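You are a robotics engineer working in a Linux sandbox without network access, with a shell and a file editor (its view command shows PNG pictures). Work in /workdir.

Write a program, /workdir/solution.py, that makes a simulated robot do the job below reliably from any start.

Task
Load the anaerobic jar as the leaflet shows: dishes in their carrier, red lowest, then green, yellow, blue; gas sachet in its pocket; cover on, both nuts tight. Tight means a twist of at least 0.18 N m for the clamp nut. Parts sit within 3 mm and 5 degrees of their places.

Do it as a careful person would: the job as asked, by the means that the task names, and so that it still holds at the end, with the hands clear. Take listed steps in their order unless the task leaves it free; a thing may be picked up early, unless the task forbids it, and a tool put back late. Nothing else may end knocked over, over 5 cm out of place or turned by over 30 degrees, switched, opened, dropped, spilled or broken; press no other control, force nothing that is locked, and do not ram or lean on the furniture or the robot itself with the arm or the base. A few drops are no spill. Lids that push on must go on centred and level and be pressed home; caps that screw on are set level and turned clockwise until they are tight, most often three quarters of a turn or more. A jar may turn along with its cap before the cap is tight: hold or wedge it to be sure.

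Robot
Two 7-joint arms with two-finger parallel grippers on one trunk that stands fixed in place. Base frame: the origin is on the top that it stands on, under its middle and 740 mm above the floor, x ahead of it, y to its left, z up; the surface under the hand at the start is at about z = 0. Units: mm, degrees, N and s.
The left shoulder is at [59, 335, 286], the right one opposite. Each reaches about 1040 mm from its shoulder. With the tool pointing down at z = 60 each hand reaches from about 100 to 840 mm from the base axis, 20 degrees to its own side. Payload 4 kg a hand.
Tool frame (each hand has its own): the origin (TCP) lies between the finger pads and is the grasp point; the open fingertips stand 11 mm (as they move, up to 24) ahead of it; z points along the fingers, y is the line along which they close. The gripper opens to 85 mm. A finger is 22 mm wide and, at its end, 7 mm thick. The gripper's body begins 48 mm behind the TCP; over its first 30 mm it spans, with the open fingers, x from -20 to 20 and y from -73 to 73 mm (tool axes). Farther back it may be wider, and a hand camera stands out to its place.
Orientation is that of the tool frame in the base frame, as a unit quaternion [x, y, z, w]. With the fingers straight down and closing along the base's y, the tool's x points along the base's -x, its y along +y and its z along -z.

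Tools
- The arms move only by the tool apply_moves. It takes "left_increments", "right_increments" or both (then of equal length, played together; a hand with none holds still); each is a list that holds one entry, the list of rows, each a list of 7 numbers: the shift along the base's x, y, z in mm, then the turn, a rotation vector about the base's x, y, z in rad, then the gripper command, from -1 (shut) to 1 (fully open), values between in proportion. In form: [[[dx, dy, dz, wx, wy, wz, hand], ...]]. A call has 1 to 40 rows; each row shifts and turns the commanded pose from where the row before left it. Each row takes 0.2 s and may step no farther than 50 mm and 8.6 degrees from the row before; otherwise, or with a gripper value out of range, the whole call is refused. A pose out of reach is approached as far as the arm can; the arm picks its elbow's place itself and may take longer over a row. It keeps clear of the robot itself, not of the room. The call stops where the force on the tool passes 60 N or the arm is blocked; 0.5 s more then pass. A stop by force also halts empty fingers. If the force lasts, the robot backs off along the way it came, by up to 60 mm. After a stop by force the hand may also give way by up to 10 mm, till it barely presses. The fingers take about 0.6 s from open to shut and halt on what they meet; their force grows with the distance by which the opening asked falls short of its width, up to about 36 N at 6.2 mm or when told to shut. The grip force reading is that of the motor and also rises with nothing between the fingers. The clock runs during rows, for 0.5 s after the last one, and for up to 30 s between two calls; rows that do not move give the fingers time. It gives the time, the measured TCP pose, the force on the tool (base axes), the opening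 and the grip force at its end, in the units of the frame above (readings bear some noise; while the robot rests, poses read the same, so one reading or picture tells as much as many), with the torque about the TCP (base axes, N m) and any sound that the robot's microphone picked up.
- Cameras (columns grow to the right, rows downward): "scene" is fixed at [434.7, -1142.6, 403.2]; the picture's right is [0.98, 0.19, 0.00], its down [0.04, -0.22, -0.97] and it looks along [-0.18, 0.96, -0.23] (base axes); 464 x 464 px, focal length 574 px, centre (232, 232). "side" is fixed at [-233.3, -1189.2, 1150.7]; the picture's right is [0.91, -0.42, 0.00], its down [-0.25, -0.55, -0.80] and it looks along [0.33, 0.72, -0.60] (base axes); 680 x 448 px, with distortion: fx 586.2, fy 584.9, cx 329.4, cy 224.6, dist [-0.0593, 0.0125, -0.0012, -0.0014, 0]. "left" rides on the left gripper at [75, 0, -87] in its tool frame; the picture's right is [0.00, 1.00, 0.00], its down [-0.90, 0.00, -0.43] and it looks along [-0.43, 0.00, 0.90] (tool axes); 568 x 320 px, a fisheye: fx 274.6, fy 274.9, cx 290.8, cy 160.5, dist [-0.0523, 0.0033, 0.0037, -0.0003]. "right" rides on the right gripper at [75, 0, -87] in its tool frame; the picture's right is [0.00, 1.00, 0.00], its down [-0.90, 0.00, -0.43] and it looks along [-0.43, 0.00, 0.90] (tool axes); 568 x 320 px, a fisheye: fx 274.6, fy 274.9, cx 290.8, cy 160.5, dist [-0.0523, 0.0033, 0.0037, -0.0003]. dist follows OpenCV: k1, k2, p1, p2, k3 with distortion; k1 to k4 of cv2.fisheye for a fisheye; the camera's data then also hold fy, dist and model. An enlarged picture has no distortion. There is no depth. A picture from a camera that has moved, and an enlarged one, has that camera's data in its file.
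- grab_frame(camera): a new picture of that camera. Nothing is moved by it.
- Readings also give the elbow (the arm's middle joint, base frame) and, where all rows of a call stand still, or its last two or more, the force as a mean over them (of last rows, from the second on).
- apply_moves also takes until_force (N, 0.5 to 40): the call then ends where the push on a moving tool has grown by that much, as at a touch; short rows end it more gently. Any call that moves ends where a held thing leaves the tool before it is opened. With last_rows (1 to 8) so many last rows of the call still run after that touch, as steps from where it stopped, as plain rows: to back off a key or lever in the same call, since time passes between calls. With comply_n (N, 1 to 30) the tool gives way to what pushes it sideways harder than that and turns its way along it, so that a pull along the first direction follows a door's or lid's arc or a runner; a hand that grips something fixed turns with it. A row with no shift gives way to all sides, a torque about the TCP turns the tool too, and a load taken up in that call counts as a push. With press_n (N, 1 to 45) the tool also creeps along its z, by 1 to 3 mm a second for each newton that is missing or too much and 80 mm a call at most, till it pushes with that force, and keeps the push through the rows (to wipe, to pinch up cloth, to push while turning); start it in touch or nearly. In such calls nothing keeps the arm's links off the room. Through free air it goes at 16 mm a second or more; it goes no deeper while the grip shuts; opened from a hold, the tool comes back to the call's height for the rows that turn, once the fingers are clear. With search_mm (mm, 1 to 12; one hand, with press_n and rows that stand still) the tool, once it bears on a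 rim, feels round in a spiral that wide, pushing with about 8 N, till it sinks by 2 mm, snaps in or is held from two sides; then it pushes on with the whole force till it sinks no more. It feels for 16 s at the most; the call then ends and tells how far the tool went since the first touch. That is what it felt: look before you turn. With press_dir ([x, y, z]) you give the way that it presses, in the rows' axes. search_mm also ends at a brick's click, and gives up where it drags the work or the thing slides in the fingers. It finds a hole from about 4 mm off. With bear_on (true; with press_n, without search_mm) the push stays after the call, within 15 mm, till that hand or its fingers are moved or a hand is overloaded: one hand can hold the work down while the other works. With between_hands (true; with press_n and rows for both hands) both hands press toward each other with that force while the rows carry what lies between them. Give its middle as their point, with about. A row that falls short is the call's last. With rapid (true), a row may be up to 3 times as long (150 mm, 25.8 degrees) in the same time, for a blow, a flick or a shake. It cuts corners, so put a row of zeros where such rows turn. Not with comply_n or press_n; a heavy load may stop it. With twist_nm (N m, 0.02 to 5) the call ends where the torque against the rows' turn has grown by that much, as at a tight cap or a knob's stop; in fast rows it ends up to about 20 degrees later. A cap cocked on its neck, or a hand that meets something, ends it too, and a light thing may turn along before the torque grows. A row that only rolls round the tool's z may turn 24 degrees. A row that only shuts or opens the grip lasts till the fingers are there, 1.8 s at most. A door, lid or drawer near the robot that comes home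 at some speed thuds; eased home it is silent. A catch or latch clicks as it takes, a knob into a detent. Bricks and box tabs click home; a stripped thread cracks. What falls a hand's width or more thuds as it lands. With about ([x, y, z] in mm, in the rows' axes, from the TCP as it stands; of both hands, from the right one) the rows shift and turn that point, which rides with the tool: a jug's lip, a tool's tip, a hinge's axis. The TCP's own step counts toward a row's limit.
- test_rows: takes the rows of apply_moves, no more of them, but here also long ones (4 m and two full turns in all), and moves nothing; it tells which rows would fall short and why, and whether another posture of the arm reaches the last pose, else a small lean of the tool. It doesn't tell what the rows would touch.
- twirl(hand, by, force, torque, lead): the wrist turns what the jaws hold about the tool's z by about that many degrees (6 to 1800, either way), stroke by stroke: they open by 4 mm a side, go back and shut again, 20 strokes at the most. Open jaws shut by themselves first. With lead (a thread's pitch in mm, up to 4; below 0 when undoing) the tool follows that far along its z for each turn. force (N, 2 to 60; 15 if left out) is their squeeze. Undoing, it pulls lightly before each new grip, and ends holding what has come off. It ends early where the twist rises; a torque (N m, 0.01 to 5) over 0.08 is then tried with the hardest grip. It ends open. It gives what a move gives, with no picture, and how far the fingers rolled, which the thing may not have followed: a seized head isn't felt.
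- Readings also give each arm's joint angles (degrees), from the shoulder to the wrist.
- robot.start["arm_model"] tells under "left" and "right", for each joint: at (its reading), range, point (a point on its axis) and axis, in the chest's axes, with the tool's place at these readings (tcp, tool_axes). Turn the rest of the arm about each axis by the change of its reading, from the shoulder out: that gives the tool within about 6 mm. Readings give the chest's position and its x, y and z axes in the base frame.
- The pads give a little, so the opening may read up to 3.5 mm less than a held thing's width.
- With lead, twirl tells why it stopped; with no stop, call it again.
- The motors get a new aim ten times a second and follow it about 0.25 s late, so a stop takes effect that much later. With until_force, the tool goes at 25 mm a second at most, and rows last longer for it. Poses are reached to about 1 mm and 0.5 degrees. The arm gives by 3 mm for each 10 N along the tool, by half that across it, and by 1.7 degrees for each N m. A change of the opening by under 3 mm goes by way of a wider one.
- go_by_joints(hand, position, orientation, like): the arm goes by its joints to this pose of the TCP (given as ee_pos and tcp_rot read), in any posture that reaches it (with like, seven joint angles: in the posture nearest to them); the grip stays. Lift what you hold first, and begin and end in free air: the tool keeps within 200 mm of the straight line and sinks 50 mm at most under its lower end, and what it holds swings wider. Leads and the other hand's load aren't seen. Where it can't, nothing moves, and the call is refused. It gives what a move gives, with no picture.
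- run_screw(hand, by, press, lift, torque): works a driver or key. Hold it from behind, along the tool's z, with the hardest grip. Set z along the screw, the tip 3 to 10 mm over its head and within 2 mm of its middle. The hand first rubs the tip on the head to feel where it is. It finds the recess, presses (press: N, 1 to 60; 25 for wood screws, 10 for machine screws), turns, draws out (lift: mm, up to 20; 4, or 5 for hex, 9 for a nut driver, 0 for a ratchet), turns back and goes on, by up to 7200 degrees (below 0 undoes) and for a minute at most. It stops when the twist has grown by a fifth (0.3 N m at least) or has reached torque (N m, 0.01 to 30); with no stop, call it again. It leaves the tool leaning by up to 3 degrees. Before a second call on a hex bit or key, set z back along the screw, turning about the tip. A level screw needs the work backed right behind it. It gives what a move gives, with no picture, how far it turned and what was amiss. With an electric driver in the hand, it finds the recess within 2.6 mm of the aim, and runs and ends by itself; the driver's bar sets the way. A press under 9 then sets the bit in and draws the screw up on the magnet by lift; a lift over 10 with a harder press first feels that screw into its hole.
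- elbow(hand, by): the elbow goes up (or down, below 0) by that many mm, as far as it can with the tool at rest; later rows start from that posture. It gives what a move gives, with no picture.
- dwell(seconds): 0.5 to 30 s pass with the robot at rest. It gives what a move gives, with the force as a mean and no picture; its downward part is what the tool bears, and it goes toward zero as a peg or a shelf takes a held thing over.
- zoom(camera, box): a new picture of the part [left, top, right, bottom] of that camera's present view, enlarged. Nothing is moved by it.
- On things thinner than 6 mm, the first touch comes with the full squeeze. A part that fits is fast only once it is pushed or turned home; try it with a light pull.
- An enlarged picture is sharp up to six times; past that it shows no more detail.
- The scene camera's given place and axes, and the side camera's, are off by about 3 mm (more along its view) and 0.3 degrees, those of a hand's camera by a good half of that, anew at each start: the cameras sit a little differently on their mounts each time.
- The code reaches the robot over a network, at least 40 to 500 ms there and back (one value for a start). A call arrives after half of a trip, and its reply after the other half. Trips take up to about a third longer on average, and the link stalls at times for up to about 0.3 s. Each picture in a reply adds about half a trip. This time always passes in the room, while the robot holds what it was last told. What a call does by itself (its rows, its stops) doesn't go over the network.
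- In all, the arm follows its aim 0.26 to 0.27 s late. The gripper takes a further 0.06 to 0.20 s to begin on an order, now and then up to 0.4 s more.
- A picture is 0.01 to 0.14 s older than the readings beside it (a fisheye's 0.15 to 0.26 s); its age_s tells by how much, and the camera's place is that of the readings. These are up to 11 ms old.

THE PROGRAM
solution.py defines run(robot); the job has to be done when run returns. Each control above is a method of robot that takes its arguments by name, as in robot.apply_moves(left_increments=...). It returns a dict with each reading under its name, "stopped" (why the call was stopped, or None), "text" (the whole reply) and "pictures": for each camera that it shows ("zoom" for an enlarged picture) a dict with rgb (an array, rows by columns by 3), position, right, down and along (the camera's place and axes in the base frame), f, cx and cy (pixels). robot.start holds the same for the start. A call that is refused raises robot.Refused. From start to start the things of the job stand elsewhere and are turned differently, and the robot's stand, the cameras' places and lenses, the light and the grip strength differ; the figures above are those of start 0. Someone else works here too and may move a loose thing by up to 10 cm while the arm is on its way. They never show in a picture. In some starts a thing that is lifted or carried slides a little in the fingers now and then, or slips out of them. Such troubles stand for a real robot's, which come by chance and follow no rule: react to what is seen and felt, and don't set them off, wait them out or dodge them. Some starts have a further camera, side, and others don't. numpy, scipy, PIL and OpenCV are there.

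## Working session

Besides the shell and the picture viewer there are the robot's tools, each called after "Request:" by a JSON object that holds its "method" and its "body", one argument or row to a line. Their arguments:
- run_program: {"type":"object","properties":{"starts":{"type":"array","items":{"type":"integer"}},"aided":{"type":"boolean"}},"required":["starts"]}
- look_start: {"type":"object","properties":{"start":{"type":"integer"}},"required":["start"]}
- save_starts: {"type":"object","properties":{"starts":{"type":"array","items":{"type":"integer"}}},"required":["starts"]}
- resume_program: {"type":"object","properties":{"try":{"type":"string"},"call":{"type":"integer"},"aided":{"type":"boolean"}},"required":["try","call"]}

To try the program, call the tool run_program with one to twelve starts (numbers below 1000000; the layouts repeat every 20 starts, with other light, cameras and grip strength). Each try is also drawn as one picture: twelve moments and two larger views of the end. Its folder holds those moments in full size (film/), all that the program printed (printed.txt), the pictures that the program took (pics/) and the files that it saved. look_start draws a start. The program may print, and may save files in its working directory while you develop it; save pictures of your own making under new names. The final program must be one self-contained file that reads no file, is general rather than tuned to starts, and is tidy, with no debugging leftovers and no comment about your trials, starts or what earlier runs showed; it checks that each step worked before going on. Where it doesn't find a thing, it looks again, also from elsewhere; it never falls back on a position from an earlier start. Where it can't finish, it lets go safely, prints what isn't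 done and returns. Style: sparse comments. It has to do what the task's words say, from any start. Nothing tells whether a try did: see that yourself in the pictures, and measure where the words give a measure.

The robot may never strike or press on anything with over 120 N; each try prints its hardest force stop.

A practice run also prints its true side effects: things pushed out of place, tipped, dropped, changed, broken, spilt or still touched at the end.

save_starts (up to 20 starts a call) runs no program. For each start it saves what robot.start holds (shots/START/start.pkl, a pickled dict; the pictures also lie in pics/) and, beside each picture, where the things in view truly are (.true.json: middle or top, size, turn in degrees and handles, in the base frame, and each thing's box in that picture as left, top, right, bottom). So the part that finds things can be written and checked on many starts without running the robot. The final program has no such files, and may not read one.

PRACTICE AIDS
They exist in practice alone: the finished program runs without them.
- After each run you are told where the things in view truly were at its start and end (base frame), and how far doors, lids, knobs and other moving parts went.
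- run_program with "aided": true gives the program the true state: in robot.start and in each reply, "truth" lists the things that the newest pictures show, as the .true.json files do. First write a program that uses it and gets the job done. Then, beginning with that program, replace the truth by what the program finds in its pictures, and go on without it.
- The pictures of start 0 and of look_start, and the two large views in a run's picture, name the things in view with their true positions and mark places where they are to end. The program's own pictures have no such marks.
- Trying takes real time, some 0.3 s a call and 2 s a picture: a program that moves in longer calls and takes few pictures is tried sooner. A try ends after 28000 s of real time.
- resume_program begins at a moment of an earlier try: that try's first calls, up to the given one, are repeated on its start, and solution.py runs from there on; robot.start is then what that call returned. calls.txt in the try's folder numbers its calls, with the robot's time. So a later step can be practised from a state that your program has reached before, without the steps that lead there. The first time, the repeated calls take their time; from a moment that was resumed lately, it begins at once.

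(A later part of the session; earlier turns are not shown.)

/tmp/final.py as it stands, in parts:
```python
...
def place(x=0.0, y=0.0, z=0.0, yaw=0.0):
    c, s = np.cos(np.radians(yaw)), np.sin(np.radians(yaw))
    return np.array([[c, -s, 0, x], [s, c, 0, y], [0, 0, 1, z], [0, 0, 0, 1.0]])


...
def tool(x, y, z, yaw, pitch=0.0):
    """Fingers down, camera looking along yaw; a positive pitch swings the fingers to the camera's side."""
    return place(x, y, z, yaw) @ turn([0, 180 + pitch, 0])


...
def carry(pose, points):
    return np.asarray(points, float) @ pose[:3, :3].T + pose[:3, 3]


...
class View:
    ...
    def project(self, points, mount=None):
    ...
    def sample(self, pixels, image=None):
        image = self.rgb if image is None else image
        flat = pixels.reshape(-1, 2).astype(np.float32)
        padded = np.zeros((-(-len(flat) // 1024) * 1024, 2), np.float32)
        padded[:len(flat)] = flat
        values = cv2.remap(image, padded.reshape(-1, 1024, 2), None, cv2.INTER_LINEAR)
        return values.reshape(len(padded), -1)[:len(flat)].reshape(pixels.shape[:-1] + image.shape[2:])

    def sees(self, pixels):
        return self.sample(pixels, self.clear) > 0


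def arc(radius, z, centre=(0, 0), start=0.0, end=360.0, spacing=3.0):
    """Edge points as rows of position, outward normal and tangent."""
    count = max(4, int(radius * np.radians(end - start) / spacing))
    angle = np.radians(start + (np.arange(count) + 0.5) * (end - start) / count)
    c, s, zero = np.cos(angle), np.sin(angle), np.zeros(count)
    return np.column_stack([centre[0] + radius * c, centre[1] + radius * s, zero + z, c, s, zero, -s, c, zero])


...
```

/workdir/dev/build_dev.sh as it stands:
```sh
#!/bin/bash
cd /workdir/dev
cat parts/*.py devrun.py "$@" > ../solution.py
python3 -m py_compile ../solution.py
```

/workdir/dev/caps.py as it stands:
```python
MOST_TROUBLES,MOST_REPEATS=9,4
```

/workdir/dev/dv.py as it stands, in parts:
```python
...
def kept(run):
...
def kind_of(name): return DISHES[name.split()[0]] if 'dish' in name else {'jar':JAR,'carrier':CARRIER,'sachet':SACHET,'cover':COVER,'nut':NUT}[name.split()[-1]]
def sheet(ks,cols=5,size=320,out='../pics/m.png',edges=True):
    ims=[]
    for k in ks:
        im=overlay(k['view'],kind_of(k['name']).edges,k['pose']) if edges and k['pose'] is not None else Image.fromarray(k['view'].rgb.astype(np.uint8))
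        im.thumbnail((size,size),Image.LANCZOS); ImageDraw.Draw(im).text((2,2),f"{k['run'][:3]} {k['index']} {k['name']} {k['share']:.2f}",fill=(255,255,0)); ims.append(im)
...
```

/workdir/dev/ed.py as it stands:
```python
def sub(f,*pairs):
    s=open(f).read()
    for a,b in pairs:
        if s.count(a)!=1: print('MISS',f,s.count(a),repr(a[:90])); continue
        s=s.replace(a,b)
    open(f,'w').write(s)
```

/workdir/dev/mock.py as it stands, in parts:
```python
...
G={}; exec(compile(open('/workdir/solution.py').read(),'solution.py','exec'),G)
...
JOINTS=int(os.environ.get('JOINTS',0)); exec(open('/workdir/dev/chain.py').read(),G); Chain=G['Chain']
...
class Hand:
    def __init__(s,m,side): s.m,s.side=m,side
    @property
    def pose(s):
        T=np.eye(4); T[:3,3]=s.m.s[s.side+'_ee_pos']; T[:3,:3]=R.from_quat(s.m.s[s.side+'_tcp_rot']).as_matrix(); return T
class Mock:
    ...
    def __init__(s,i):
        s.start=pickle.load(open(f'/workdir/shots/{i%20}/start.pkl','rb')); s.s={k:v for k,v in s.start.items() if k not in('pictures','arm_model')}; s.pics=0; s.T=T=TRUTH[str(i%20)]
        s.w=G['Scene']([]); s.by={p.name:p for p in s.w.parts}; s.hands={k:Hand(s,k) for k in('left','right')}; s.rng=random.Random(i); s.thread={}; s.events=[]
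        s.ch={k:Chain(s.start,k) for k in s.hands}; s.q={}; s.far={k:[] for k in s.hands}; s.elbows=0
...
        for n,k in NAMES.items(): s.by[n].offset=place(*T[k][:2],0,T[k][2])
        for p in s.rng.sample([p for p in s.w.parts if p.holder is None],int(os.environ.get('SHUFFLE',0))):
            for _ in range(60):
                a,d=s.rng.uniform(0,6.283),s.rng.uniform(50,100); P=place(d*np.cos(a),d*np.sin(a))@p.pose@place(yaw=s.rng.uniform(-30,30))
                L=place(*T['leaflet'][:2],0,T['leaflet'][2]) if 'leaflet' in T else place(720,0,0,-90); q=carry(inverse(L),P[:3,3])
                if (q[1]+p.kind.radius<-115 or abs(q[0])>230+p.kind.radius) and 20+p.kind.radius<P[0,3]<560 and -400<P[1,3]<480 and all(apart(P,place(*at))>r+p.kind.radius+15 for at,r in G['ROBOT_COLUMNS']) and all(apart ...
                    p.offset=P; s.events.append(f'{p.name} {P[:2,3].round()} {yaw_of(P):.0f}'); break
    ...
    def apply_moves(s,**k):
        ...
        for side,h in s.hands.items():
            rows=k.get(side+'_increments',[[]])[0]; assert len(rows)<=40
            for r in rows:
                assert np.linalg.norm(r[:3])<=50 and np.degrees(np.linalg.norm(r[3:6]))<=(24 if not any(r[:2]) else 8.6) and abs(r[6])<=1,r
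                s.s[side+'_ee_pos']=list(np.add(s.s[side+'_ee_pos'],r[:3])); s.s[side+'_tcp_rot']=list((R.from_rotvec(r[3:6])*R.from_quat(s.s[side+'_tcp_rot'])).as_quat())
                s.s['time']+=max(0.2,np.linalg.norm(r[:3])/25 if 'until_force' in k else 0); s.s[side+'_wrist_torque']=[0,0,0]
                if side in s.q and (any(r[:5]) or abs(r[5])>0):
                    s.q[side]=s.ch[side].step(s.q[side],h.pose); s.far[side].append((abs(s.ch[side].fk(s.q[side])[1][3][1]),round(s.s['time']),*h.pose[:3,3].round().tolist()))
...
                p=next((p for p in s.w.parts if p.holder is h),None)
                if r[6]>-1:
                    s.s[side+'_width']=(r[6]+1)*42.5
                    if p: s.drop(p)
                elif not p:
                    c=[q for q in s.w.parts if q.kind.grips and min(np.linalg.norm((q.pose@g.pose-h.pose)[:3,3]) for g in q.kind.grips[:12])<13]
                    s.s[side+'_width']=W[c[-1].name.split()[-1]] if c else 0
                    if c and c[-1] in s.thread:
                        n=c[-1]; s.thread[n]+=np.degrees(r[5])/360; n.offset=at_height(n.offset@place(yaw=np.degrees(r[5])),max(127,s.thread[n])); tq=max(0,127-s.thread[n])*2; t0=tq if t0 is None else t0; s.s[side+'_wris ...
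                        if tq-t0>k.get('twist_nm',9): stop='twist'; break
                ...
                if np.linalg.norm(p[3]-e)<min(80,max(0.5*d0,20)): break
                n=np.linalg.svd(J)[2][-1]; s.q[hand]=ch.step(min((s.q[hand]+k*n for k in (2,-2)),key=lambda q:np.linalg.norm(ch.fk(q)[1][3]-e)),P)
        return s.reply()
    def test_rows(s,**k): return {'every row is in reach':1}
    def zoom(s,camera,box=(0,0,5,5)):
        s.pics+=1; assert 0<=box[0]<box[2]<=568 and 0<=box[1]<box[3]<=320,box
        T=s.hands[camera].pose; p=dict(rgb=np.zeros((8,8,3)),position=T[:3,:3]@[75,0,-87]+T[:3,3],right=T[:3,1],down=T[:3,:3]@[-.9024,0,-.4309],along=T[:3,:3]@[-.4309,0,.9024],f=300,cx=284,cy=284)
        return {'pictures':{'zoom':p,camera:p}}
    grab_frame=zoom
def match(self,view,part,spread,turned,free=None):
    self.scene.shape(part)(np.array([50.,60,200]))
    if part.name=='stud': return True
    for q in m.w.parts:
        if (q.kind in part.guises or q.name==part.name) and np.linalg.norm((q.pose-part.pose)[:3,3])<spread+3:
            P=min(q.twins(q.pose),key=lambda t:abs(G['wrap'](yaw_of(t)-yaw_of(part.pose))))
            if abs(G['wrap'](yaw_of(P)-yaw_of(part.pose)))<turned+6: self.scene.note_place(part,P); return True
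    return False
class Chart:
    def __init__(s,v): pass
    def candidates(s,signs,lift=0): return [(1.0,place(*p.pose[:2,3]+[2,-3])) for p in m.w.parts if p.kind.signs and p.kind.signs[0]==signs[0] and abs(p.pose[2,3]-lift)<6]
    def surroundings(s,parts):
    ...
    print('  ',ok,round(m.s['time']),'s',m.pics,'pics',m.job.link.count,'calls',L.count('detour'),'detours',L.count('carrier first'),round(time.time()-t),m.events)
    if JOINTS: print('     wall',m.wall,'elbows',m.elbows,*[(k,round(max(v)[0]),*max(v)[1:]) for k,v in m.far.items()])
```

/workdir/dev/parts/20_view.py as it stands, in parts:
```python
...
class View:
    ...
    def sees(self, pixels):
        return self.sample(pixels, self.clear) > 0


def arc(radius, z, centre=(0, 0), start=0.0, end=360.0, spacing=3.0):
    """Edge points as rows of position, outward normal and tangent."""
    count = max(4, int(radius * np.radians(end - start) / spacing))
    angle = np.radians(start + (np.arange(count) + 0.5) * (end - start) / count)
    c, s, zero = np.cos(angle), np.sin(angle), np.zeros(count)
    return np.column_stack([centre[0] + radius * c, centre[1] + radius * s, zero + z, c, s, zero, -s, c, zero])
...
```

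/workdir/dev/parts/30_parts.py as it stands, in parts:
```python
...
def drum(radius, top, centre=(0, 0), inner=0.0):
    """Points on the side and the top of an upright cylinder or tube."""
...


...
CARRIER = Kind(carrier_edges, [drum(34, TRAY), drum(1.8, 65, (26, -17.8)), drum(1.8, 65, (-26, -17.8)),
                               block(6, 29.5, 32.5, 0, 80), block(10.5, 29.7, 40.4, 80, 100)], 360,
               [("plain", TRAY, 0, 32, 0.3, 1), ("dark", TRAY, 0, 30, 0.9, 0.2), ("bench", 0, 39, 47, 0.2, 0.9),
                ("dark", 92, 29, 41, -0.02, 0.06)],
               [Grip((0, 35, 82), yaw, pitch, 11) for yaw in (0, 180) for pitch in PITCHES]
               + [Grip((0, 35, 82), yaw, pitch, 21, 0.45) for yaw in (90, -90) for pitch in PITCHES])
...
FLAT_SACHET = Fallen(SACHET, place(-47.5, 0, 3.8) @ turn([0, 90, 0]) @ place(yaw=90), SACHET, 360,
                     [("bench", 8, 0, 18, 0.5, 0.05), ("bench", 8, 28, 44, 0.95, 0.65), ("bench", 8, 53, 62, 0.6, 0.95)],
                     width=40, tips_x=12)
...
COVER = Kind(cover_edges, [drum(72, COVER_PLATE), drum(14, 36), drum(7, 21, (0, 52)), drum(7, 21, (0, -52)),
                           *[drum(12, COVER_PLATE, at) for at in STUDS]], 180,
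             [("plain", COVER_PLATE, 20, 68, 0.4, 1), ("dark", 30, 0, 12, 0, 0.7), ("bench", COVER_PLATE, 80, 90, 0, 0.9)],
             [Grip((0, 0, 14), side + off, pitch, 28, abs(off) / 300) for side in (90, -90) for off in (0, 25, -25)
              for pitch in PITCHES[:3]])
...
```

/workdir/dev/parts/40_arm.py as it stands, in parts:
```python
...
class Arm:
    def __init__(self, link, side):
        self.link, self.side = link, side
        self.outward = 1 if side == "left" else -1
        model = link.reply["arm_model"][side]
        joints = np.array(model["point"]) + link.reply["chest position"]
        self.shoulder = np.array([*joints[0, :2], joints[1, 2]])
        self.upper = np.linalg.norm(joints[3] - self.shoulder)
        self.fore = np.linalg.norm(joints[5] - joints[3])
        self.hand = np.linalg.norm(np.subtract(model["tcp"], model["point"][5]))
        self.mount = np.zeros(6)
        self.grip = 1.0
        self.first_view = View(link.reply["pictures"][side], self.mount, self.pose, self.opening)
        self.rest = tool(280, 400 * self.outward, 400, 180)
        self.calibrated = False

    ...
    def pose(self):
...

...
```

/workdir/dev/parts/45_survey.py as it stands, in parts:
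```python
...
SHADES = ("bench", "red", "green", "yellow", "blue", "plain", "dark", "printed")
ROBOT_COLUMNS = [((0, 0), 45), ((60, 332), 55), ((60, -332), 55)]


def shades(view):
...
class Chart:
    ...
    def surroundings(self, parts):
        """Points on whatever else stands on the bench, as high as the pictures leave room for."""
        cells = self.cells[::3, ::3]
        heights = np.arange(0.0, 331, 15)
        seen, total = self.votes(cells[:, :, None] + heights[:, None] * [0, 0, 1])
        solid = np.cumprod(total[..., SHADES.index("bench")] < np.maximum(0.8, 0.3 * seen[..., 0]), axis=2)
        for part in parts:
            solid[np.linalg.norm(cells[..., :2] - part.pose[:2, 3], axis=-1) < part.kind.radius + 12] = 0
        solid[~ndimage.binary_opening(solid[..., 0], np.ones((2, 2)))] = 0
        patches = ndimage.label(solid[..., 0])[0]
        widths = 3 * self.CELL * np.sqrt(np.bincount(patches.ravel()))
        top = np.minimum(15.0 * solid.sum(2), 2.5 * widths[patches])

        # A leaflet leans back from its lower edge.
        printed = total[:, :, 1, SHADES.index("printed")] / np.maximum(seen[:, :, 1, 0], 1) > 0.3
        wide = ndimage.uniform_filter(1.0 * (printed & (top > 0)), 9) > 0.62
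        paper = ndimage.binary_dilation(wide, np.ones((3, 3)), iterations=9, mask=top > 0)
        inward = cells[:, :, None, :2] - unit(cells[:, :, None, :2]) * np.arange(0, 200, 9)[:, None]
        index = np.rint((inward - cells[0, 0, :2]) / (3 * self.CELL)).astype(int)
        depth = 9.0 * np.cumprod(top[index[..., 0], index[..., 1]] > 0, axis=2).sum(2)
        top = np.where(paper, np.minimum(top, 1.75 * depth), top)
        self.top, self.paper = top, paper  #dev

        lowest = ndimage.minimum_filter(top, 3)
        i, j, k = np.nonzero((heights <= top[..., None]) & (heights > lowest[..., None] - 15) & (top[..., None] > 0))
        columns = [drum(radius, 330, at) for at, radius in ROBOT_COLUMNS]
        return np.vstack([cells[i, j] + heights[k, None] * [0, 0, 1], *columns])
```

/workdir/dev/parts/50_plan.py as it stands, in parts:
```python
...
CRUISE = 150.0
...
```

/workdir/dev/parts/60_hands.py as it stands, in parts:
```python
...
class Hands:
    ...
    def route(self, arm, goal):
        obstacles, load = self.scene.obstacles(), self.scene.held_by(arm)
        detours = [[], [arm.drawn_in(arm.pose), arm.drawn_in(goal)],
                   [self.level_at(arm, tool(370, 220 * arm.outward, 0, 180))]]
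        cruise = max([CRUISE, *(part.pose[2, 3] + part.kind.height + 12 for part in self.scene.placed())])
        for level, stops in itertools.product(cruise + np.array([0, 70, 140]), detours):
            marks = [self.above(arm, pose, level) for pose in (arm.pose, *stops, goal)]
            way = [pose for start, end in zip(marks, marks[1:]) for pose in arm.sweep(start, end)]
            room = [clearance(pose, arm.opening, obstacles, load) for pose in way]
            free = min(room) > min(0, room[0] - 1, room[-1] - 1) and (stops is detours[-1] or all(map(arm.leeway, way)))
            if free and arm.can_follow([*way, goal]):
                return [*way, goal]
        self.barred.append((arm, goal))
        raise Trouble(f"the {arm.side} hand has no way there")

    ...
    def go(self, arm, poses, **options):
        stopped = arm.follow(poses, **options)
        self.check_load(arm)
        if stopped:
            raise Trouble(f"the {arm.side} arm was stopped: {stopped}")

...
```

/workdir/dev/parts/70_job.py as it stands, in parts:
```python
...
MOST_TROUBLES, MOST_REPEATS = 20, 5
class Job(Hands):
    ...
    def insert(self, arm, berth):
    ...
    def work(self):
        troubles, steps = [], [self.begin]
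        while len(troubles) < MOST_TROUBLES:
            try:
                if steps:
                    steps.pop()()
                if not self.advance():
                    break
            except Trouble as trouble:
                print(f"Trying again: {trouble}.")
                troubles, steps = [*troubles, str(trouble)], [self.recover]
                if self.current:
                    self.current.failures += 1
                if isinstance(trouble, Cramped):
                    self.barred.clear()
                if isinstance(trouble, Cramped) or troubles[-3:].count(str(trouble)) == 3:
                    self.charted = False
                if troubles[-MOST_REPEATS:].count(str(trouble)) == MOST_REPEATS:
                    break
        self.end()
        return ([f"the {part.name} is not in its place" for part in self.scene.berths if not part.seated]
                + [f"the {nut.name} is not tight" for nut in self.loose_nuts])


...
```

```bash
cd /workdir/dev; python3 - <<'E'
from ed import sub
sub('parts/40_arm.py',("tool(440, 410 * self.outward, 370, 180)","tool(280, 400 * self.outward, 400, 180)"))
sub('mock.py',
("                p=next((p for p in s.w.parts if p.holder is h),None)\n","""                if JOINTS: s.wall=min(s.wall,(round(s.back-(carry(h.pose,CORNERS)[:,:2]@s.n).max()),side,*h.pose[:3,3].round().tolist()))
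                p=next((p for p in s.w.parts if p.holder is h),None)
"""),
("s.elbows=0\n","s.elbows=0\n        s.n=np.array([.707,-.707] if i%20==14 else [1.,0]); s.back=s.n@T.get('leaflet',[630,0])[:2]+165; s.wall=(999,)\n"),
("class Hand:\n","CORNERS=np.vstack([G['box_points'](*b,500) for b in G['hand_boxes'](85)])\nclass Hand:\n"),
("print('     elbows',m.elbows,","print('     wall',m.wall,'elbows',m.elbows,"))
E
cat > jm.sh <<'E'
#!/bin/bash
./build_dev.sh caps.py $1; (JOINTS=1 timeout 550 python3 mock.py 0 1 2 3 4 5 6 7 8 9 > /tmp/a.txt 2>&1 &  JOINTS=1 timeout 550 python3 mock.py 10 11 12 13 14 15 16 17 18 19 > /tmp/b.txt 2>&1; wait); cat /tmp/a.txt /tmp/b.txt | grep -v "^\[\|is loaded" | tr -d '\n' | sed 's/== /\n/g; s/  */ /g; s/\.0//g' | cut -c1-230; echo
E
chmod +x jm.sh; ./jm.sh
```

```text
0 True 996 s 74 pics 654 calls 3 detours 0 20 [] wall (158, 'left', 432, 58, 149) elbows 11 ('left', 494, 308, 218, 451, 49) ('right', 344, 933, 300, -387, 394)
1 True 957 s 72 pics 623 calls 2 detours 0 16 [] wall (172, 'right', 543, 33, 174) elbows 8 ('left', 408, 283, 290, 399, 355) ('right', 394, 163, 280, -400, 400)
2 True 1035 s 74 pics 660 calls 3 detours 0 23 [] wall (123, 'left', 462, -11, 210) elbows 8 ('left', 356, 255, 305, 364, 376) ('right', 393, 400, 280, -400, 400)
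3 True 945 s 70 pics 608 calls 1 detours 0 20 [] wall (159, 'left', 416, -19, 191) elbows 11 ('left', 394, 464, 280, 400, 400) ('right', 402, 174, 324, -353, 364)
4 True 1021 s 74 pics 649 calls 3 detours 0 21 [] wall (122, 'left', 505, 86, 149) elbows 9 ('left', 355, 373, 280, 400, 400) ('right', 399, 158, 280, -400, 400)
5 True 920 s 72 pics 599 calls 2 detours 0 21 [] wall (229, 'right', 546, -58, 192) elbows 7 ('left', 342, 194, 355, 309, 273) ('right', 396, 162, 315, -369, 376)
6 True 1040 s 74 pics 670 calls 2 detours 1 22 [] wall (231, 'right', 494, -116, 261) elbows 11 ('left', 493, 215, 154, 441, 27) ('right', 384, 177, 280, -400, 400)
7 True 964 s 74 pics 625 calls 3 detours 0 22 [] wall (249, 'right', 508, 12, 189) elbows 6 ('left', 369, 246, 280, 400, 400) ('right', 424, 166, 280, -400, 400)
8 True 1039 s 76 pics 676 calls 4 detours 0 16 [] wall (237, 'right', 494, -83, 234) elbows 11 ('left', 416, 819, 304, 169, 163) ('right', 423, 149, 280, -400, 400)
9 True 925 s 70 pics 600 calls 1 detours 0 15 [] wall (209, 'right', 507, -35, 212) elbows 8 ('left', 392, 360, 301, 370, 365) ('right', 397, 648, 280, -400, 400)
10 True 917 s 70 pics 597 calls 1 detours 0 17 [] wall (210, 'left', 530, 282, 174) elbows 7 ('left', 343, 511, 321, 352, 363) ('right', 433, 166, 280, -400, 400)
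11 True 984 s 74 pics 637 calls 3 detours 0 24 [] wall (209, 'left', 536, -12, 187) elbows 10 ('left', 432, 169, 299, 382, 385) ('right', 410, 141, 308, -371, 378)
12 True 917 s 70 pics 600 calls 1 detours 0 17 [] wall (237, 'right', 378, -66, 149) elbows 6 ('left', 373, 247, 343, 325, 101) ('right', 402, 164, 280, -400, 400)
13 True 982 s 76 pics 652 calls 4 detours 0 22 [] wall (187, 'left', 346, 340, 26) elbows 7 ('left', 434, 132, 294, 383, 385) ('right', 428, 159, 299, -381, 385)
14 True 968 s 70 pics 624 calls 0 detours 1 21 [] wall (36, 'right', 411, -270, 312) elbows 11 ('left', 421, 288, 589, 518, 24) ('right', 389, 686, 280, -400, 400)
15 True 1037 s 74 pics 678 calls 3 detours 0 24 [] wall (209, 'left', 526, 216, 174) elbows 14 ('left', 416, 230, 331, 420, 27) ('right', 414, 160, 299, -388, 389)
16 True 976 s 72 pics 632 calls 2 detours 0 19 [] wall (144, 'right', 389, -3, 149) elbows 11 ('left', 377, 532, 280, 400, 400) ('right', 389, 302, 297, -385, 388)
17 True 1019 s 76 pics 657 calls 4 detours 0 22 [] wall (117, 'left', 516, -44, 197) elbows 12 ('left', 416, 197, 518, 404, 26) ('right', 385, 161, 313, -381, 378)
18 True 872 s 70 pics 575 calls 1 detours 0 11 [] wall (157, 'right', 424, -9, 149) elbows 6 ('left', 357, 471, 304, 347, 363) ('right', 419, 159, 280, -400, 400)
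19 True 884 s 68 pics 576 calls 0 detours 0 12 [] wall (97, 'left', 461, -38, 149) elbows 6 ('left', 363, 463, 284, 397, 397) ('right', 347, 872, 285, -396, 396)
```

```bash
cd /workdir/dev; python3 - <<'E'
from dv import *
def grain(view,points):
    grey=np.log(view.rgb.mean(-1)+8); rough=np.abs(cv2.GaussianBlur(grey,(0,0),1.0)-cv2.GaussianBlur(grey,(0,0),4.0))
    px=view.project(points); ok=view.sees(px)
    return float(np.median(view.sample(px,rough)[ok])) if ok.any() else 0
import collections
S=collections.defaultdict(list)
for r in ('031_start74','020_start45','021_start46','021_start47','022_start49','022_start57','029_start4','030_start2','031_start62','019_start44','027_start3','028_start4'):
    for k in kept(r):
        if (k['share']>0.5 or r=='031_start74') and not k['held'] and k['name']!='stud' and k['holder'] in (None,'sachet stand'):
            kind=kind_of(k['name']); P=place(*k['pose'][:2,3])
            a=grain(k['view'],carry(P,drum(kind.radius+5,1.0))); b=grain(k['view'],carry(P,arc(kind.radius+8,0)[:,:3]))
            S[k['name'].split()[-1]].append((round(a,3),round(b,3),r[:3]+r[9:],k['index']))
for n,v in S.items(): print(n,len(v),sorted(v,key=lambda a:-a[0])[:6],'\n     ',sorted(v,key=lambda a:-a[1])[:6])
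E
```

```text
jar 137 [(0.083, 0.096, '02146', 48), (0.078, 0.094, '02257', 58), (0.076, 0.065, '0273', 52), (0.066, 0.084, '03162', 47), (0.064, 0.067, '02257', 62), (0.063, 0.059, '02146', 62)] 
      [(0.058, 0.281, '02045', 57), (0.021, 0.189, '02257', 66), (0.058, 0.112, '02147', 64), (0.083, 0.096, '02146', 48), (0.078, 0.094, '02257', 58), (0.066, 0.084, '03162', 47)]
nut 43 [(0.027, 0.003, '0273', 30), (0.017, 0.005, '02045', 15), (0.013, 0.003, '0273', 16), (0.011, 0.002, '0273', 12), (0.01, 0.003, '0273', 26), (0.01, 0.003, '0273', 31)] 
      [(0.003, 0.006, '02045', 11), (0.004, 0.005, '03174', 10), (0.017, 0.005, '02045', 15), (0.005, 0.005, '0294', 14), (0.004, 0.004, '03174', 11), (0.005, 0.004, '02146', 18)]
sachet 25 [(0.063, 0.039, '03174', 12), (0.058, 0.027, '03162', 50), (0.05, 0.038, '03162', 11), (0.047, 0.016, '0294', 17), (0.044, 0.02, '02257', 9), (0.042, 0.013, '0273', 46)] 
      [(0.038, 0.061, '02257', 61), (0.063, 0.039, '03174', 12), (0.05, 0.038, '03162', 11), (0.031, 0.037, '02249', 16), (0.023, 0.036, '03162', 12), (0.019, 0.03, '02045', 50)]
dish 123 [(0.027, 0.006, '01944', 15), (0.025, 0.005, '0294', 16), (0.023, 0.005, '0284', 16), (0.022, 0.004, '02147', 14), (0.022, 0.004, '02147', 46), (0.021, 0.005, '02147', 13)] 
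      [(0.011, 0.01, '03162', 26), (0.015, 0.009, '02257', 18), (0.014, 0.009, '02257', 25), (0.008, 0.008, '02257', 53), (0.015, 0.008, '0302', 56), (0.012, 0.008, '03162', 40)]
carrier 90 [(0.101, 0.062, '03174', 35), (0.087, 0.095, '03174', 33), (0.083, 0.051, '03174', 17), (0.062, 0.046, '03174', 34), (0.01, 0.004, '02147', 50), (0.008, 0.002, '02045', 38)] 
      [(0.087, 0.095, '03174', 33), (0.101, 0.062, '03174', 35), (0.083, 0.051, '03174', 17), (0.062, 0.046, '03174', 34), (0.006, 0.006, '02257', 56), (0.007, 0.005, '02045', 42)]
cover 15 [(0.007, 0.003, '02257', 65), (0.006, 0.003, '03162', 54), (0.005, 0.002, '02045', 56), (0.005, 0.003, '02146', 65), (0.005, 0.003, '02147', 63), (0.004, 0.003, '01944', 17)] 
      [(0.005, 0.003, '02146', 65), (0.005, 0.003, '02147', 63), (0.003, 0.003, '02249', 17), (0.007, 0.003, '02257', 65), (0.003, 0.003, '0294', 18), (0.006, 0.003, '03162', 54)]
```

```bash
cd /workdir/dev; python3 - <<'E'
from ed import sub
sub('parts/20_view.py',
("""        return self.sample(pixels, self.clear) > 0
""",'''        return self.sample(pixels, self.clear) > 0

    def is_speckled(self, points):
        """Whether the picture is grainy there, like a floor, so that any edge would seem to be found."""
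        grey = np.log(self.rgb.mean(-1) + 8)
        grain = np.abs(cv2.GaussianBlur(grey, (0, 0), 1) - cv2.GaussianBlur(grey, (0, 0), 4))
        return np.median(self.sample(self.project(points), grain)) > 0.035
'''))
sub('parts/60_hands.py',
("""            return False
        if kind is FLAT_SACHET""","""            return False
        if kind in (CARRIER, COVER) and part.holder is None and view.is_speckled(carry(pose, drum(kind.radius, 1))):
            return False
        if kind is FLAT_SACHET"""),
("""        cruise = max([CRUISE,""","""        if max(arm.pose[2, 3], goal[2, 3]) > CHARTED_HEIGHT:
            detours.pop(0)
        cruise = max([CRUISE,"""))
sub('parts/45_survey.py',
("ROBOT_COLUMNS = [((0, 0), 45), ((60, 332), 55), ((60, -332), 55)]\n","ROBOT_COLUMNS = [((0, 0), 45), ((60, 332), 55), ((60, -332), 55)]\nCHARTED_HEIGHT = 330.0\n"),
("np.arange(0.0, 331, 15)","np.arange(0.0, CHARTED_HEIGHT + 1, 15)"),
("drum(radius, 330, at)","drum(radius, CHARTED_HEIGHT, at)"))
sub('parts/70_job.py',
("""                troubles, steps = [*troubles, str(trouble)], [self.recover]
""","""                gist = str(trouble).split(";")[0]
                troubles, steps = [*troubles, gist], [self.recover]
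"""),
("troubles[-3:].count(str(trouble))","troubles[-3:].count(gist)"),
("troubles[-MOST_REPEATS:].count(str(trouble))","troubles[-MOST_REPEATS:].count(gist)"))
sub('parts/60_hands.py',('arm was stopped: {stopped}','arm met something; {stopped}'))
sub('mock.py',("    grab_frame=zoom\n","    grab_frame=zoom\nG['View'].is_speckled=lambda *a:False\n"))
E
./jm.sh; python3 - <<'E'
import sys; sys.path.insert(0,'/workdir/dev')
import os; os.chdir('/workdir/dev')
from dv import *
for r in ('031_start74','031_start62','022_start49','022_start57','030_start2'):
    print(r,[(k['index'],k['name'],round(k['share'],2)) for k in kept(r) if k['name'] in('carrier','cover') and k['holder'] is None and not k['held'] and k['view'].is_speckled(carry(k['pose'],drum(kind_of(k['name']).radius,1)))])
E
```

```text
0 True 1028 s 74 pics 677 calls 3 detours 0 21 [] wall (158, 'left', 432, 58, 149) elbows 11 ('left', 494, 323, 218, 451, 49) ('right', 345, 958, 310, -371, 388)
1 True 996 s 72 pics 655 calls 2 detours 0 14 [] wall (172, 'right', 543, 33, 174) elbows 10 ('left', 398, 304, 294, 398, 332) ('right', 406, 178, 316, -363, 375)
2 True 1075 s 74 pics 691 calls 3 detours 0 16 [] wall (130, 'left', 441, -86, 149) elbows 8 ('left', 345, 269, 323, 321, 352) ('right', 410, 418, 295, -381, 389)
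3 True 960 s 70 pics 621 calls 1 detours 0 15 [] wall (160, 'left', 411, -34, 149) elbows 9 ('left', 398, 471, 280, 400, 400) ('right', 428, 185, 280, -400, 400)
4 True 1082 s 74 pics 688 calls 3 detours 0 21 [] wall (122, 'left', 505, 86, 149) elbows 13 ('left', 353, 404, 280, 400, 400) ('right', 405, 175, 325, -357, 367)
5 True 953 s 72 pics 623 calls 2 detours 0 24 [] wall (229, 'right', 546, -58, 192) elbows 9 ('left', 342, 213, 355, 309, 273) ('right', 432, 177, 313, -369, 376)
6 True 1082 s 74 pics 702 calls 2 detours 1 24 [] wall (257, 'left', 508, 165, 194) elbows 14 ('left', 493, 239, 154, 441, 27) ('right', 403, 193, 331, -341, 362)
7 True 996 s 74 pics 649 calls 3 detours 0 17 [] wall (249, 'right', 508, 12, 189) elbows 8 ('left', 369, 265, 280, 400, 400) ('right', 426, 179, 299, -384, 386)
8 True 1065 s 76 pics 699 calls 4 detours 0 22 [] wall (249, 'left', 490, 121, 106) elbows 10 ('left', 388, 838, 304, 169, 163) ('right', 429, 165, 280, -400, 400)
9 True 968 s 70 pics 630 calls 1 detours 0 15 [] wall (224, 'right', 492, 82, 113) elbows 8 ('left', 386, 379, 309, 353, 348) ('right', 391, 675, 280, -400, 400)
10 True 964 s 70 pics 627 calls 1 detours 0 18 [] wall (210, 'left', 530, 282, 174) elbows 9 ('left', 345, 254, 344, 337, 172) ('right', 431, 355, 298, -383, 385)
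11 True 1015 s 74 pics 664 calls 3 detours 0 19 [] wall (213, 'left', 532, -51, 174) elbows 9 ('left', 389, 184, 316, 361, 370) ('right', 418, 153, 308, -371, 378)
12 True 960 s 70 pics 628 calls 1 detours 0 13 [] wall (237, 'right', 378, -66, 149) elbows 6 ('left', 377, 261, 343, 325, 101) ('right', 407, 177, 280, -400, 400)
13 True 1009 s 76 pics 674 calls 4 detours 0 19 [] wall (187, 'left', 346, 340, 26) elbows 9 ('left', 415, 139, 307, 365, 370) ('right', 413, 557, 280, -400, 400)
14 True 1009 s 70 pics 654 calls 0 detours 1 20 [] wall (48, 'right', 380, -350, 400) elbows 11 ('left', 420, 306, 589, 518, 24) ('right', 406, 718, 280, -400, 400)
15 True 1072 s 74 pics 702 calls 3 detours 0 18 [] wall (209, 'left', 526, 216, 174) elbows 16 ('left', 428, 142, 280, 400, 400) ('right', 401, 173, 325, -355, 367)
16 True 1020 s 72 pics 663 calls 2 detours 0 18 [] wall (144, 'right', 389, -3, 149) elbows 11 ('left', 372, 610, 289, 394, 385) ('right', 390, 327, 280, -400, 400)
17 True 1071 s 76 pics 691 calls 4 detours 0 19 [] wall (121, 'left', 510, -82, 149) elbows 14 ('left', 433, 219, 518, 404, 26) ('right', 389, 184, 280, -400, 400)
18 True 895 s 70 pics 593 calls 1 detours 0 14 [] wall (157, 'right', 424, -9, 149) elbows 6 ('left', 353, 489, 310, 321, 347) ('right', 421, 173, 280, -400, 400)
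19 True 920 s 68 pics 598 calls 0 detours 0 13 [] wall (97, 'left', 461, -38, 149) elbows 7 ('left', 373, 481, 284, 396, 397) ('right', 351, 905, 281, -399, 399)

031_start74 [(17, 'carrier', 0.69), (33, 'carrier', 0.49), (34, 'carrier', 0.63), (35, 'carrier', 0.36)]
031_start62 []
022_start49 []
022_start57 []
030_start2 []
```

Request:
{"method": "run_program", "body": {
  "starts": [94,66]
}}

```text
start 94: the program ran to its end; ended at 1252 s after 679 calls; force stops 0; side effects: none; picture: runs/032_start94/film.png
truly, at the start (base frame, mm): anaerobic jar middle [425.0, 134.0, 69.0], turned -89.0 degrees; dish carrier middle [210.0, 377.0, 50.0], turned -37.0 degrees; culture dish middle [463.0, 342.0, 8.0], turned 102.0 degrees; culture dish middle [326.0, 336.0, 8.0], turned -19.0 degrees; culture dish middle [594.0, 514.0, 8.0], turned 52.0 degrees; culture dish middle [34.0, 158.0, 8.0], turned -38.0 degrees; gas sachet middle [146.0, 198.0, 53.0], turned -107.0 degrees; jar cover middle [228.0, -81.0, 18.0], turned -126.0 degrees; clamp nut middle [195.0, 141.0, 9.0], turned -117.0 degrees; clamp nut middle [274.0, 191.0, 9.0], turned 128.0 degrees; jar leaflet middle [575.0, -116.0, 133.0], turned -128.0 degrees; sachet stand middle [146.0, 198.0, 15.0], turned -107.0 degrees; float bell middle [78.0, -163.0, 18.0], turned -135.0 degrees
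truly, at the end (base frame, mm): anaerobic jar middle [425.0, 137.0, 69.0], turned -91.0 degrees; dish carrier middle [415.0, 137.0, 58.0], turned -91.0 degrees; culture dish middle [412.0, 139.0, 19.0], turned -93.0 degrees; culture dish middle [410.0, 138.0, 33.0], turned -92.0 degrees; culture dish middle [411.0, 137.0, 48.0], turned -92.0 degrees; culture dish middle [412.0, 137.0, 63.0], turned -92.0 degrees; gas sachet middle [464.0, 136.0, 56.0], turned -91.0 degrees; jar cover middle [426.0, 138.0, 136.0], turned -91.0 degrees; clamp nut middle [424.0, 54.0, 136.0], turned 21.0 degrees; clamp nut middle [427.0, 220.0, 136.0], turned -175.0 degrees; airlock leaflet middle [211.0, -452.0, 133.0], turned -135.0 degrees
Trying again: the cover did not come to its seat.
The jar is loaded and closed.

start 66: the program ran to its end; ended at 1432 s after 698 calls; force stops 0; side effects: none; picture: runs/032_start66/film.png
truly, at the start (base frame, mm): anaerobic jar middle [436.0, 204.0, 69.0], turned -51.0 degrees; dish carrier middle [264.0, 359.0, 50.0], turned 11.0 degrees; culture dish middle [151.0, 437.0, 8.0], turned 20.0 degrees; culture dish middle [433.0, 425.0, 8.0], turned -145.0 degrees; culture dish middle [134.0, 233.0, 8.0], turned -165.0 degrees; culture dish middle [186.0, 45.0, 8.0], turned 10.0 degrees; gas sachet middle [290.0, -204.0, 53.0], turned -93.0 degrees; jar cover middle [448.0, -175.0, 18.0], turned -176.0 degrees; clamp nut middle [176.0, -31.0, 9.0], turned 61.0 degrees; clamp nut middle [458.0, 5.0, 9.0], turned 52.0 degrees; jar leaflet middle [703.0, 42.0, 133.0], turned -91.0 degrees; sachet stand middle [290.0, -204.0, 15.0], turned -93.0 degrees
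truly, at the end (base frame, mm): anaerobic jar middle [434.0, 204.0, 69.0], turned -51.0 degrees; dish carrier middle [425.0, 198.0, 58.0], turned -51.0 degrees; culture dish middle [422.0, 196.0, 19.0], turned -51.0 degrees; culture dish middle [422.0, 196.0, 33.0], turned -50.0 degrees; culture dish middle [422.0, 196.0, 48.0], turned -51.0 degrees; culture dish middle [422.0, 195.0, 63.0], turned -52.0 degrees; gas sachet middle [464.0, 228.0, 56.0], turned -51.0 degrees; jar cover middle [434.0, 204.0, 136.0], turned -51.0 degrees; clamp nut middle [486.0, 139.0, 136.0], turned 62.0 degrees; clamp nut middle [382.0, 268.0, 136.0], turned -136.0 degrees; silicone bung middle [290.0, -440.0, 16.0], turned -90.0 degrees; float bell middle [370.0, -360.0, 18.0], turned -90.0 degrees; fermentation flask middle [340.0, -600.0, 83.0], turned -90.0 degrees; sachet stand middle [290.0, -204.0, 15.0], turned -93.0 degrees
The jar is loaded and closed.
```

```bash
cd /workdir; grep -n -B22 -A32 "cover did not" runs/032_start94/log.txt | cut -c1-200; for f in runs/032*/log.txt; do echo $f $(grep -E "left at" $f | sed -E 's/.* y ([-0-9.]+) roll.*/\1/' | sort -n | tail -3) '|' $(grep -E "right at" $f | sed -E 's/.* y ([-0-9.]+) roll.*/\1/' | sort -n | head -3); grep "elbow left \[" $f | awk -F'[][,]' '$5>70{print}' | cut -c1-120;  done
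```

```text
185-[344 595s] left sachet -0.39
186-[348 601s] match jar pic 50 [424.19, 134.28, 0.0, -89.15, 0.0] share 0.67 [0.67, 0.67, 0.23, 0.25] 0 was [424.49, 134.23, 0.0, -89.13, 0.0]
187-[348 601s] match sachet pic 50 [464.03, 134.63, 8.0, -89.61, 0.0] share 0.95 [0.95, 0.94, 0.88, 0.41] 0 was [463.19, 134.85, 8.0, -89.15, 0.0]
188-[348 601s] seated sachet [0.23, 0.84, 0.0, -0.46, 0.0]
189-[348 601s] plan cover 1.0 ('left', 0)
190-[358 624s] left at [229.5, -80.1, 83.2, 144.0, 0.23] elbow off [70.0, 25.0, -8.0] y 133.4 roll 32
191-[359 624s] match cover pic 51 [227.93, -80.8, 0.0, -125.79, 0.0] share 0.66 [0.66, 0.66, 0.34, 0.66] 0 was [229.34, -80.57, 0.0, -125.7, 0.0]
192-[362 629s] grip at [227.5, -80.7, 37.7, 144.0, 0.36] err [-0.43, 0.1, -0.2] [-0.29, 0.21, 0.21]
193-[363 630s] closed 28.0 [0.1, 0.5, 2.3] 42.6 [227.7, -80.9, 38.1, 144.0, 0.16]
194-[364 631s] aim cover [0.0, 0.0, 118.0, -0.0, 0.0] [3.0, 1.71]
195-[366 633s]    elbow left [70.52, 27.18, -9.21] -> [42.29, 17.75, -5.27] roll 32.21
196-[367 638s] left at [348.5, 132.4, 182.1, -179.54, 0.26] elbow off [10.0, 12.0, -1.0] y 280.6 roll 35
197-[368 638s] match jar pic 52 [425.51, 134.08, 0.0, -89.99, 0.0] share 0.58 [0.57, 0.58, 0.41, 0.26] 0 was [424.19, 134.28, 0.0, -89.15, 0.0]
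198-[370 641s] left at [425.0, 134.7, 188.6, 179.89, 0.11] elbow off [5.0, 12.0, -2.0] y 268.2 roll 28
199-[371 641s] in hand cover pic 53 moved [-0.12, 0.09, -0.86] [0.1, 0.12, -0.08] share 0.92
200-[373 644s]   lower 28.0 off [0.2, 0.22, 27.46] [-0.07, 0.05, -0.27] [-0.3, -0.2, -2.5] 28.0
201-[377 648s]   lower 22.5 off [0.1, 0.22, 21.86] [-0.07, 0.05, 0.18] [-0.3, 0.4, -1.9] 28.0
202-[378 650s]   lower 14.0 off [-0.3, 0.72, 13.66] [0.04, -0.07, 0.07] [-2.0, -0.6, -3.1] 28.0
203-[379 652s]   lower 4 off [-0.0, -0.48, 4.76] [-0.19, -0.07, 0.07] [-2.3, 3.0, -2.2] 28.0
204-[380 654s]    STOP apply_moves stopped in row 4 (left hand): the force on the tool changed by as much as was asked; the commanded pose now li
205-[380 654s]   lower -6 off [0.3, -0.28, 3.76] [0.04, 0.05, 0.18] [-1.3, 0.5, -3.1] 28.0
206-[380 654s] left cover 3.76
207:Trying again: the cover did not come to its seat.
208-[381 655s] aim cover [0.0, 0.0, 118.0, -0.0, 0.0] [3.0, 1.68]
209-[383 658s] left at [351.3, 135.2, 180.8, 179.89, 0.36] elbow off [12.0, 13.0, 0.0] y 282.0 roll 34
210-[384 658s] match jar pic 54 [425.22, 134.69, 0.0, -90.12, 0.0] share 0.58 [0.58, 0.58, 0.24, 0.29] 0 was [425.51, 134.08, 0.0, -89.99, 0.0]
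211-[386 661s] left at [424.7, 134.3, 187.1, 179.89, 0.36] elbow off [7.0, 11.0, -0.0] y 267.1 roll 28
212-[387 661s] in hand cover pic 55 moved [0.01, 0.4, -0.13] [0.19, -0.13, -0.21] share 0.92
213-[389 664s]   lower 28.0 off [0.39, -0.28, 28.89] [-0.27, 0.03, -0.16] [0.0, 0.1, -2.3] 28.0
214-[394 670s]   lower 22.5 off [0.59, -0.18, 21.89] [-0.27, -0.08, -0.16] [-1.3, -0.1, -1.9] 28.0
215-[395 672s]   lower 14.0 off [0.29, 0.12, 14.19] [0.19, -0.54, 0.42] [0.4, 0.0, -1.4] 28.0
216-[396 673s]   lower 4 off [-0.41, 0.02, 4.39] [0.08, 0.26, -0.16] [0.0, -0.5, -2.2] 28.0
217-[397 675s]    STOP apply_moves stopped in row 7 (left hand): the force on the tool changed by as much as was asked; the commanded pose now li
218-[397 675s]   lower -6 off [-0.51, -0.08, 1.09] [0.08, 0.26, -0.16] [-0.2, -0.8, -1.3] 28.0
219-[397 675s] left cover 1.09
220-[401 680s] match jar pic 56 [424.91, 134.72, 0.0, -89.97, 0.0] share 0.92 [0.92, 0.92, 0.24, 0.91] 0 was [425.22, 134.69, 0.0, -90.12, 0.0]
221-[401 680s] match cover pic 56 [424.92, 134.71, 118.0, -89.96, 0.0] share 0.91 [0.88, 0.91, 0.27, 0.37] 0 was [424.91, 134.72, 118.0, -89.97, 0.0]
222-[401 680s] seated cover [0.0, 0.01, 0.0, 0.01, 0.0]
223-[401 680s] plan first nut 0.89 ('right', 0)
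224-[411 702s] right at [195.7, 141.0, 74.9, 167.48, 0.11] elbow off [64.0, -18.0, -9.0] y -88.6 roll -86
225-[412 702s] match first nut pic 57 [193.94, 141.19, 0.0, 152.57, 0.0] share 0.96 [0.96, 0.96, 0.96, 0.25] 0 was [195.95, 140.31, 0.0, 152.57, 0.0]
226-[415 708s] grip at [194.5, 141.6, 30.0, 167.48, 0.0] err [0.56, 0.41, -0.1] [0.0, 0.0, 0.09]
227-[416 709s] closed 24.0 [0.4, 0.5, -0.5] 42.7 [194.5, 141.7, 30.0, 167.48, 0.0]
228-[417 710s] aim first nut [83.0, 0.0, 127.0, -0.0, 0.0] [2.75, 2.75]
229-[420 719s]    elbow right [90.61, -52.29, -29.23] -> [32.45, -25.59, -2.73] roll 38.31
230-[421 721s] right at [439.9, 79.8, 299.4, -74.89, 0.26] elbow off [36.0, -30.0, -6.0] y -180.0 roll 58
231-[422 721s] match jar pic 58 [425.1, 135.08, 0.0, -90.06, 0.0] share 1.0 [1.0, 0.99, 0.99, 0.18] 0 was [424.91, 134.72, 0.0, -89.97, 0.0]
232-[424 725s] right at [441.0, -9.1, 197.5, -75.05, 0.11] elbow off [35.0, -42.0, -4.0] y -231.7 roll 65
233-[425 725s] match stud pic 59 [425.35, 51.41, 127.0, -90.06, 0.0] share 0.87 [0.67, 0.82, 0.72, 0.87] 0 was [425.0, 52.08, 127.0, -90.06, 0.0]
234-[427 729s] right at [426.6, 51.0, 188.9, -13.78, 0.11] elbow off [76.0, -58.0, -21.0] y -212.7 roll 120
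235-[428 729s] in hand first nut pic 60 moved [0.43, -0.04, 0.06] [-0.03, 0.14, 6.48] share 1.0
236-[430 732s]   lower 19.0 off [0.04, -0.2, 18.64] [-0.26, 0.23, -0.31] [-0.6, 0.0, 0.0] 24.0
237-[431 733s]   lower 13.5 off [-0.36, 0.3, 13.74] [0.06, -0.14, 0.14] [0.8, 0.5, -1.2] 24.0
238-[432 736s]    STOP apply_moves stopped in row 6 (right hand): the force on the tool changed by as much as was asked; the commanded pose now l
239-[432 736s]   lower 5.0 off [0.54, -0.1, 6.74] [-0.05, -0.13, 0.14] [0.1, 0.2, 0.2] 24.0
runs/032_start66/log.txt 355.0 365.3 454.8 | -353.0 -334.7 -324.2
[125 226s]    elbow left [-6.88, 117.58, -13.09] -> [-6.77, 87.78, -7.72] roll 11.34
[127 231s]    elbow left [-9.01, 144.21, -16.95] -> [-15.13, 62.57, -4.28] roll -17.73
[614 1270s]    elbow left [-13.61, 96.44, -8.23] -> [-13.38, 47.5, -3.99] roll -17.33
[697 1430s]    elbow left [-14.23, 89.48, -7.47] -> [-10.44, 51.99, 1.43] roll -17.44
runs/032_start94/log.txt 373.5 373.9 440.6 | -351.5 -333.8 -309.8
[593 1109s]    elbow left [-13.87, 90.34, -7.79] -> [-10.06, 49.17, -2.38] roll -17.42
[678 1250s]    elbow left [-14.38, 80.03, -5.23] -> [-5.2, 31.15, -1.86] roll -17.55
```

View /workdir/runs/032_start94/film.png

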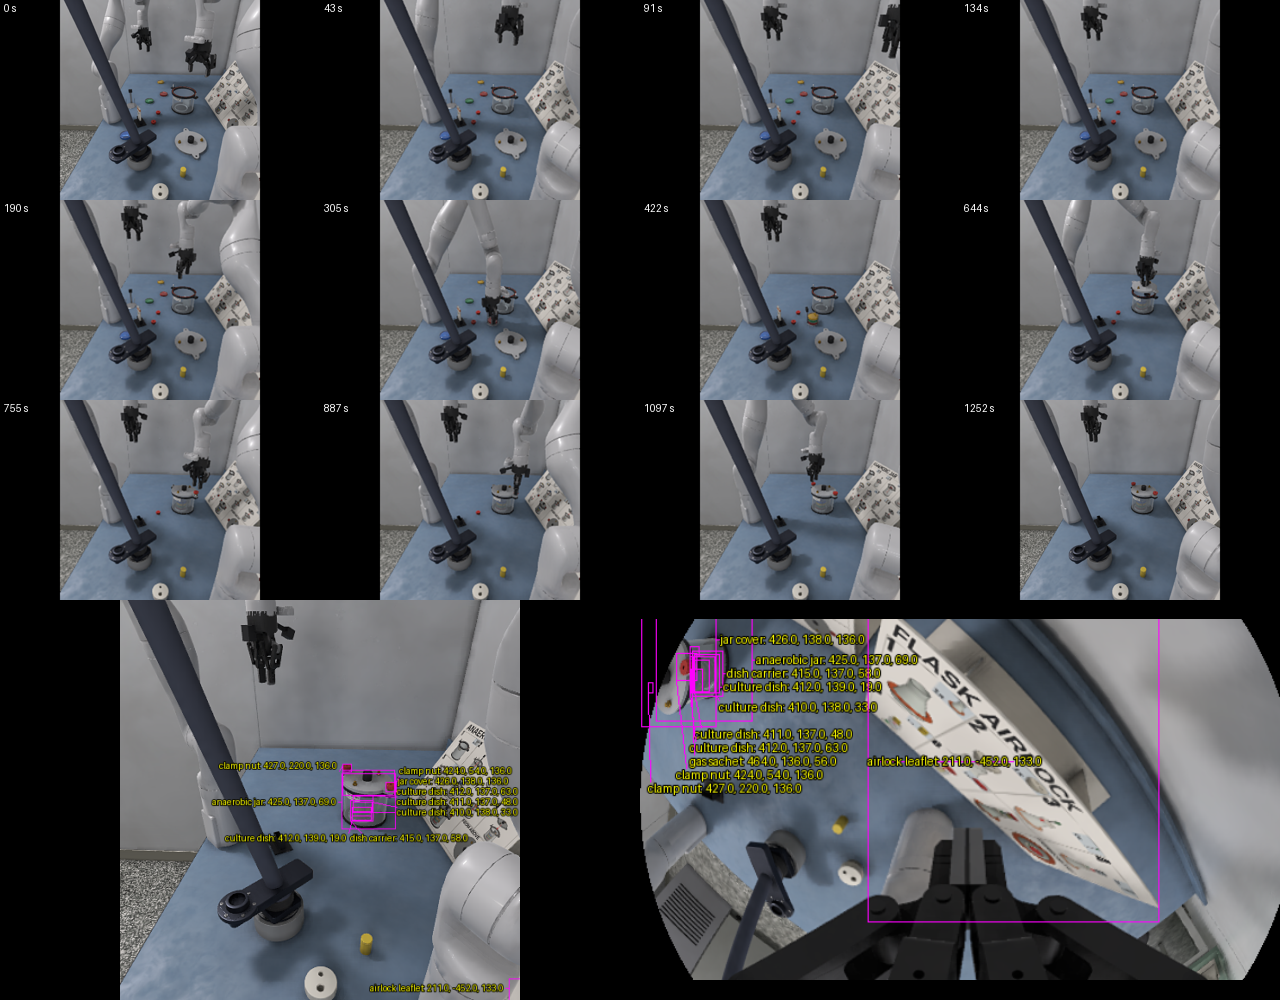

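```bash
cd /workdir/dev; for r in 032_start94 032_start66 031_start62; do echo $r; grep -E "match|in hand" ../runs/$r/log.txt | sed -E 's/.*(match|in hand) (.*) pic ([0-9]+) .*share ([0-9.]+).*/\2:\3:\4/' | awk -F: '$3<0.8{printf "%s | ",$0}'; echo; done; python3 - <<'E'
from dv import *
ks=[k for k in kept('032_start94') if k['share']<0.7]
sheet(ks[:6],3,520)
E
```

```text
032_start94
carrier:42:0.73 | jar:46:0.79 | carrier:46:0.6 | blue dish:46:0.7 | jar:50:0.67 | cover:51:0.66 | jar:52:0.58 | jar:54:0.58 | jar:63:0.75 | 
032_start66
carrier:30:0.76 | carrier:32:0.76 | carrier:36:0.74 | carrier:40:0.71 | carrier:42:0.71 | carrier:50:0.53 | carrier:51:0.66 | blue dish:51:0.7 | jar:55:0.69 | jar:57:0.53 | jar:58:0.62 | jar:60:0.77 | cover:60:0.77 | jar:67:0.67 | 
031_start62
carrier:49:0.68 | blue dish:49:0.65 | jar:51:0.78 | jar:53:0.62 | cover:54:0.77 | jar:55:0.66 | jar:57:0.79 | jar:64:0.66 | stud:65:0.79 | jar:68:0.78 | 
```

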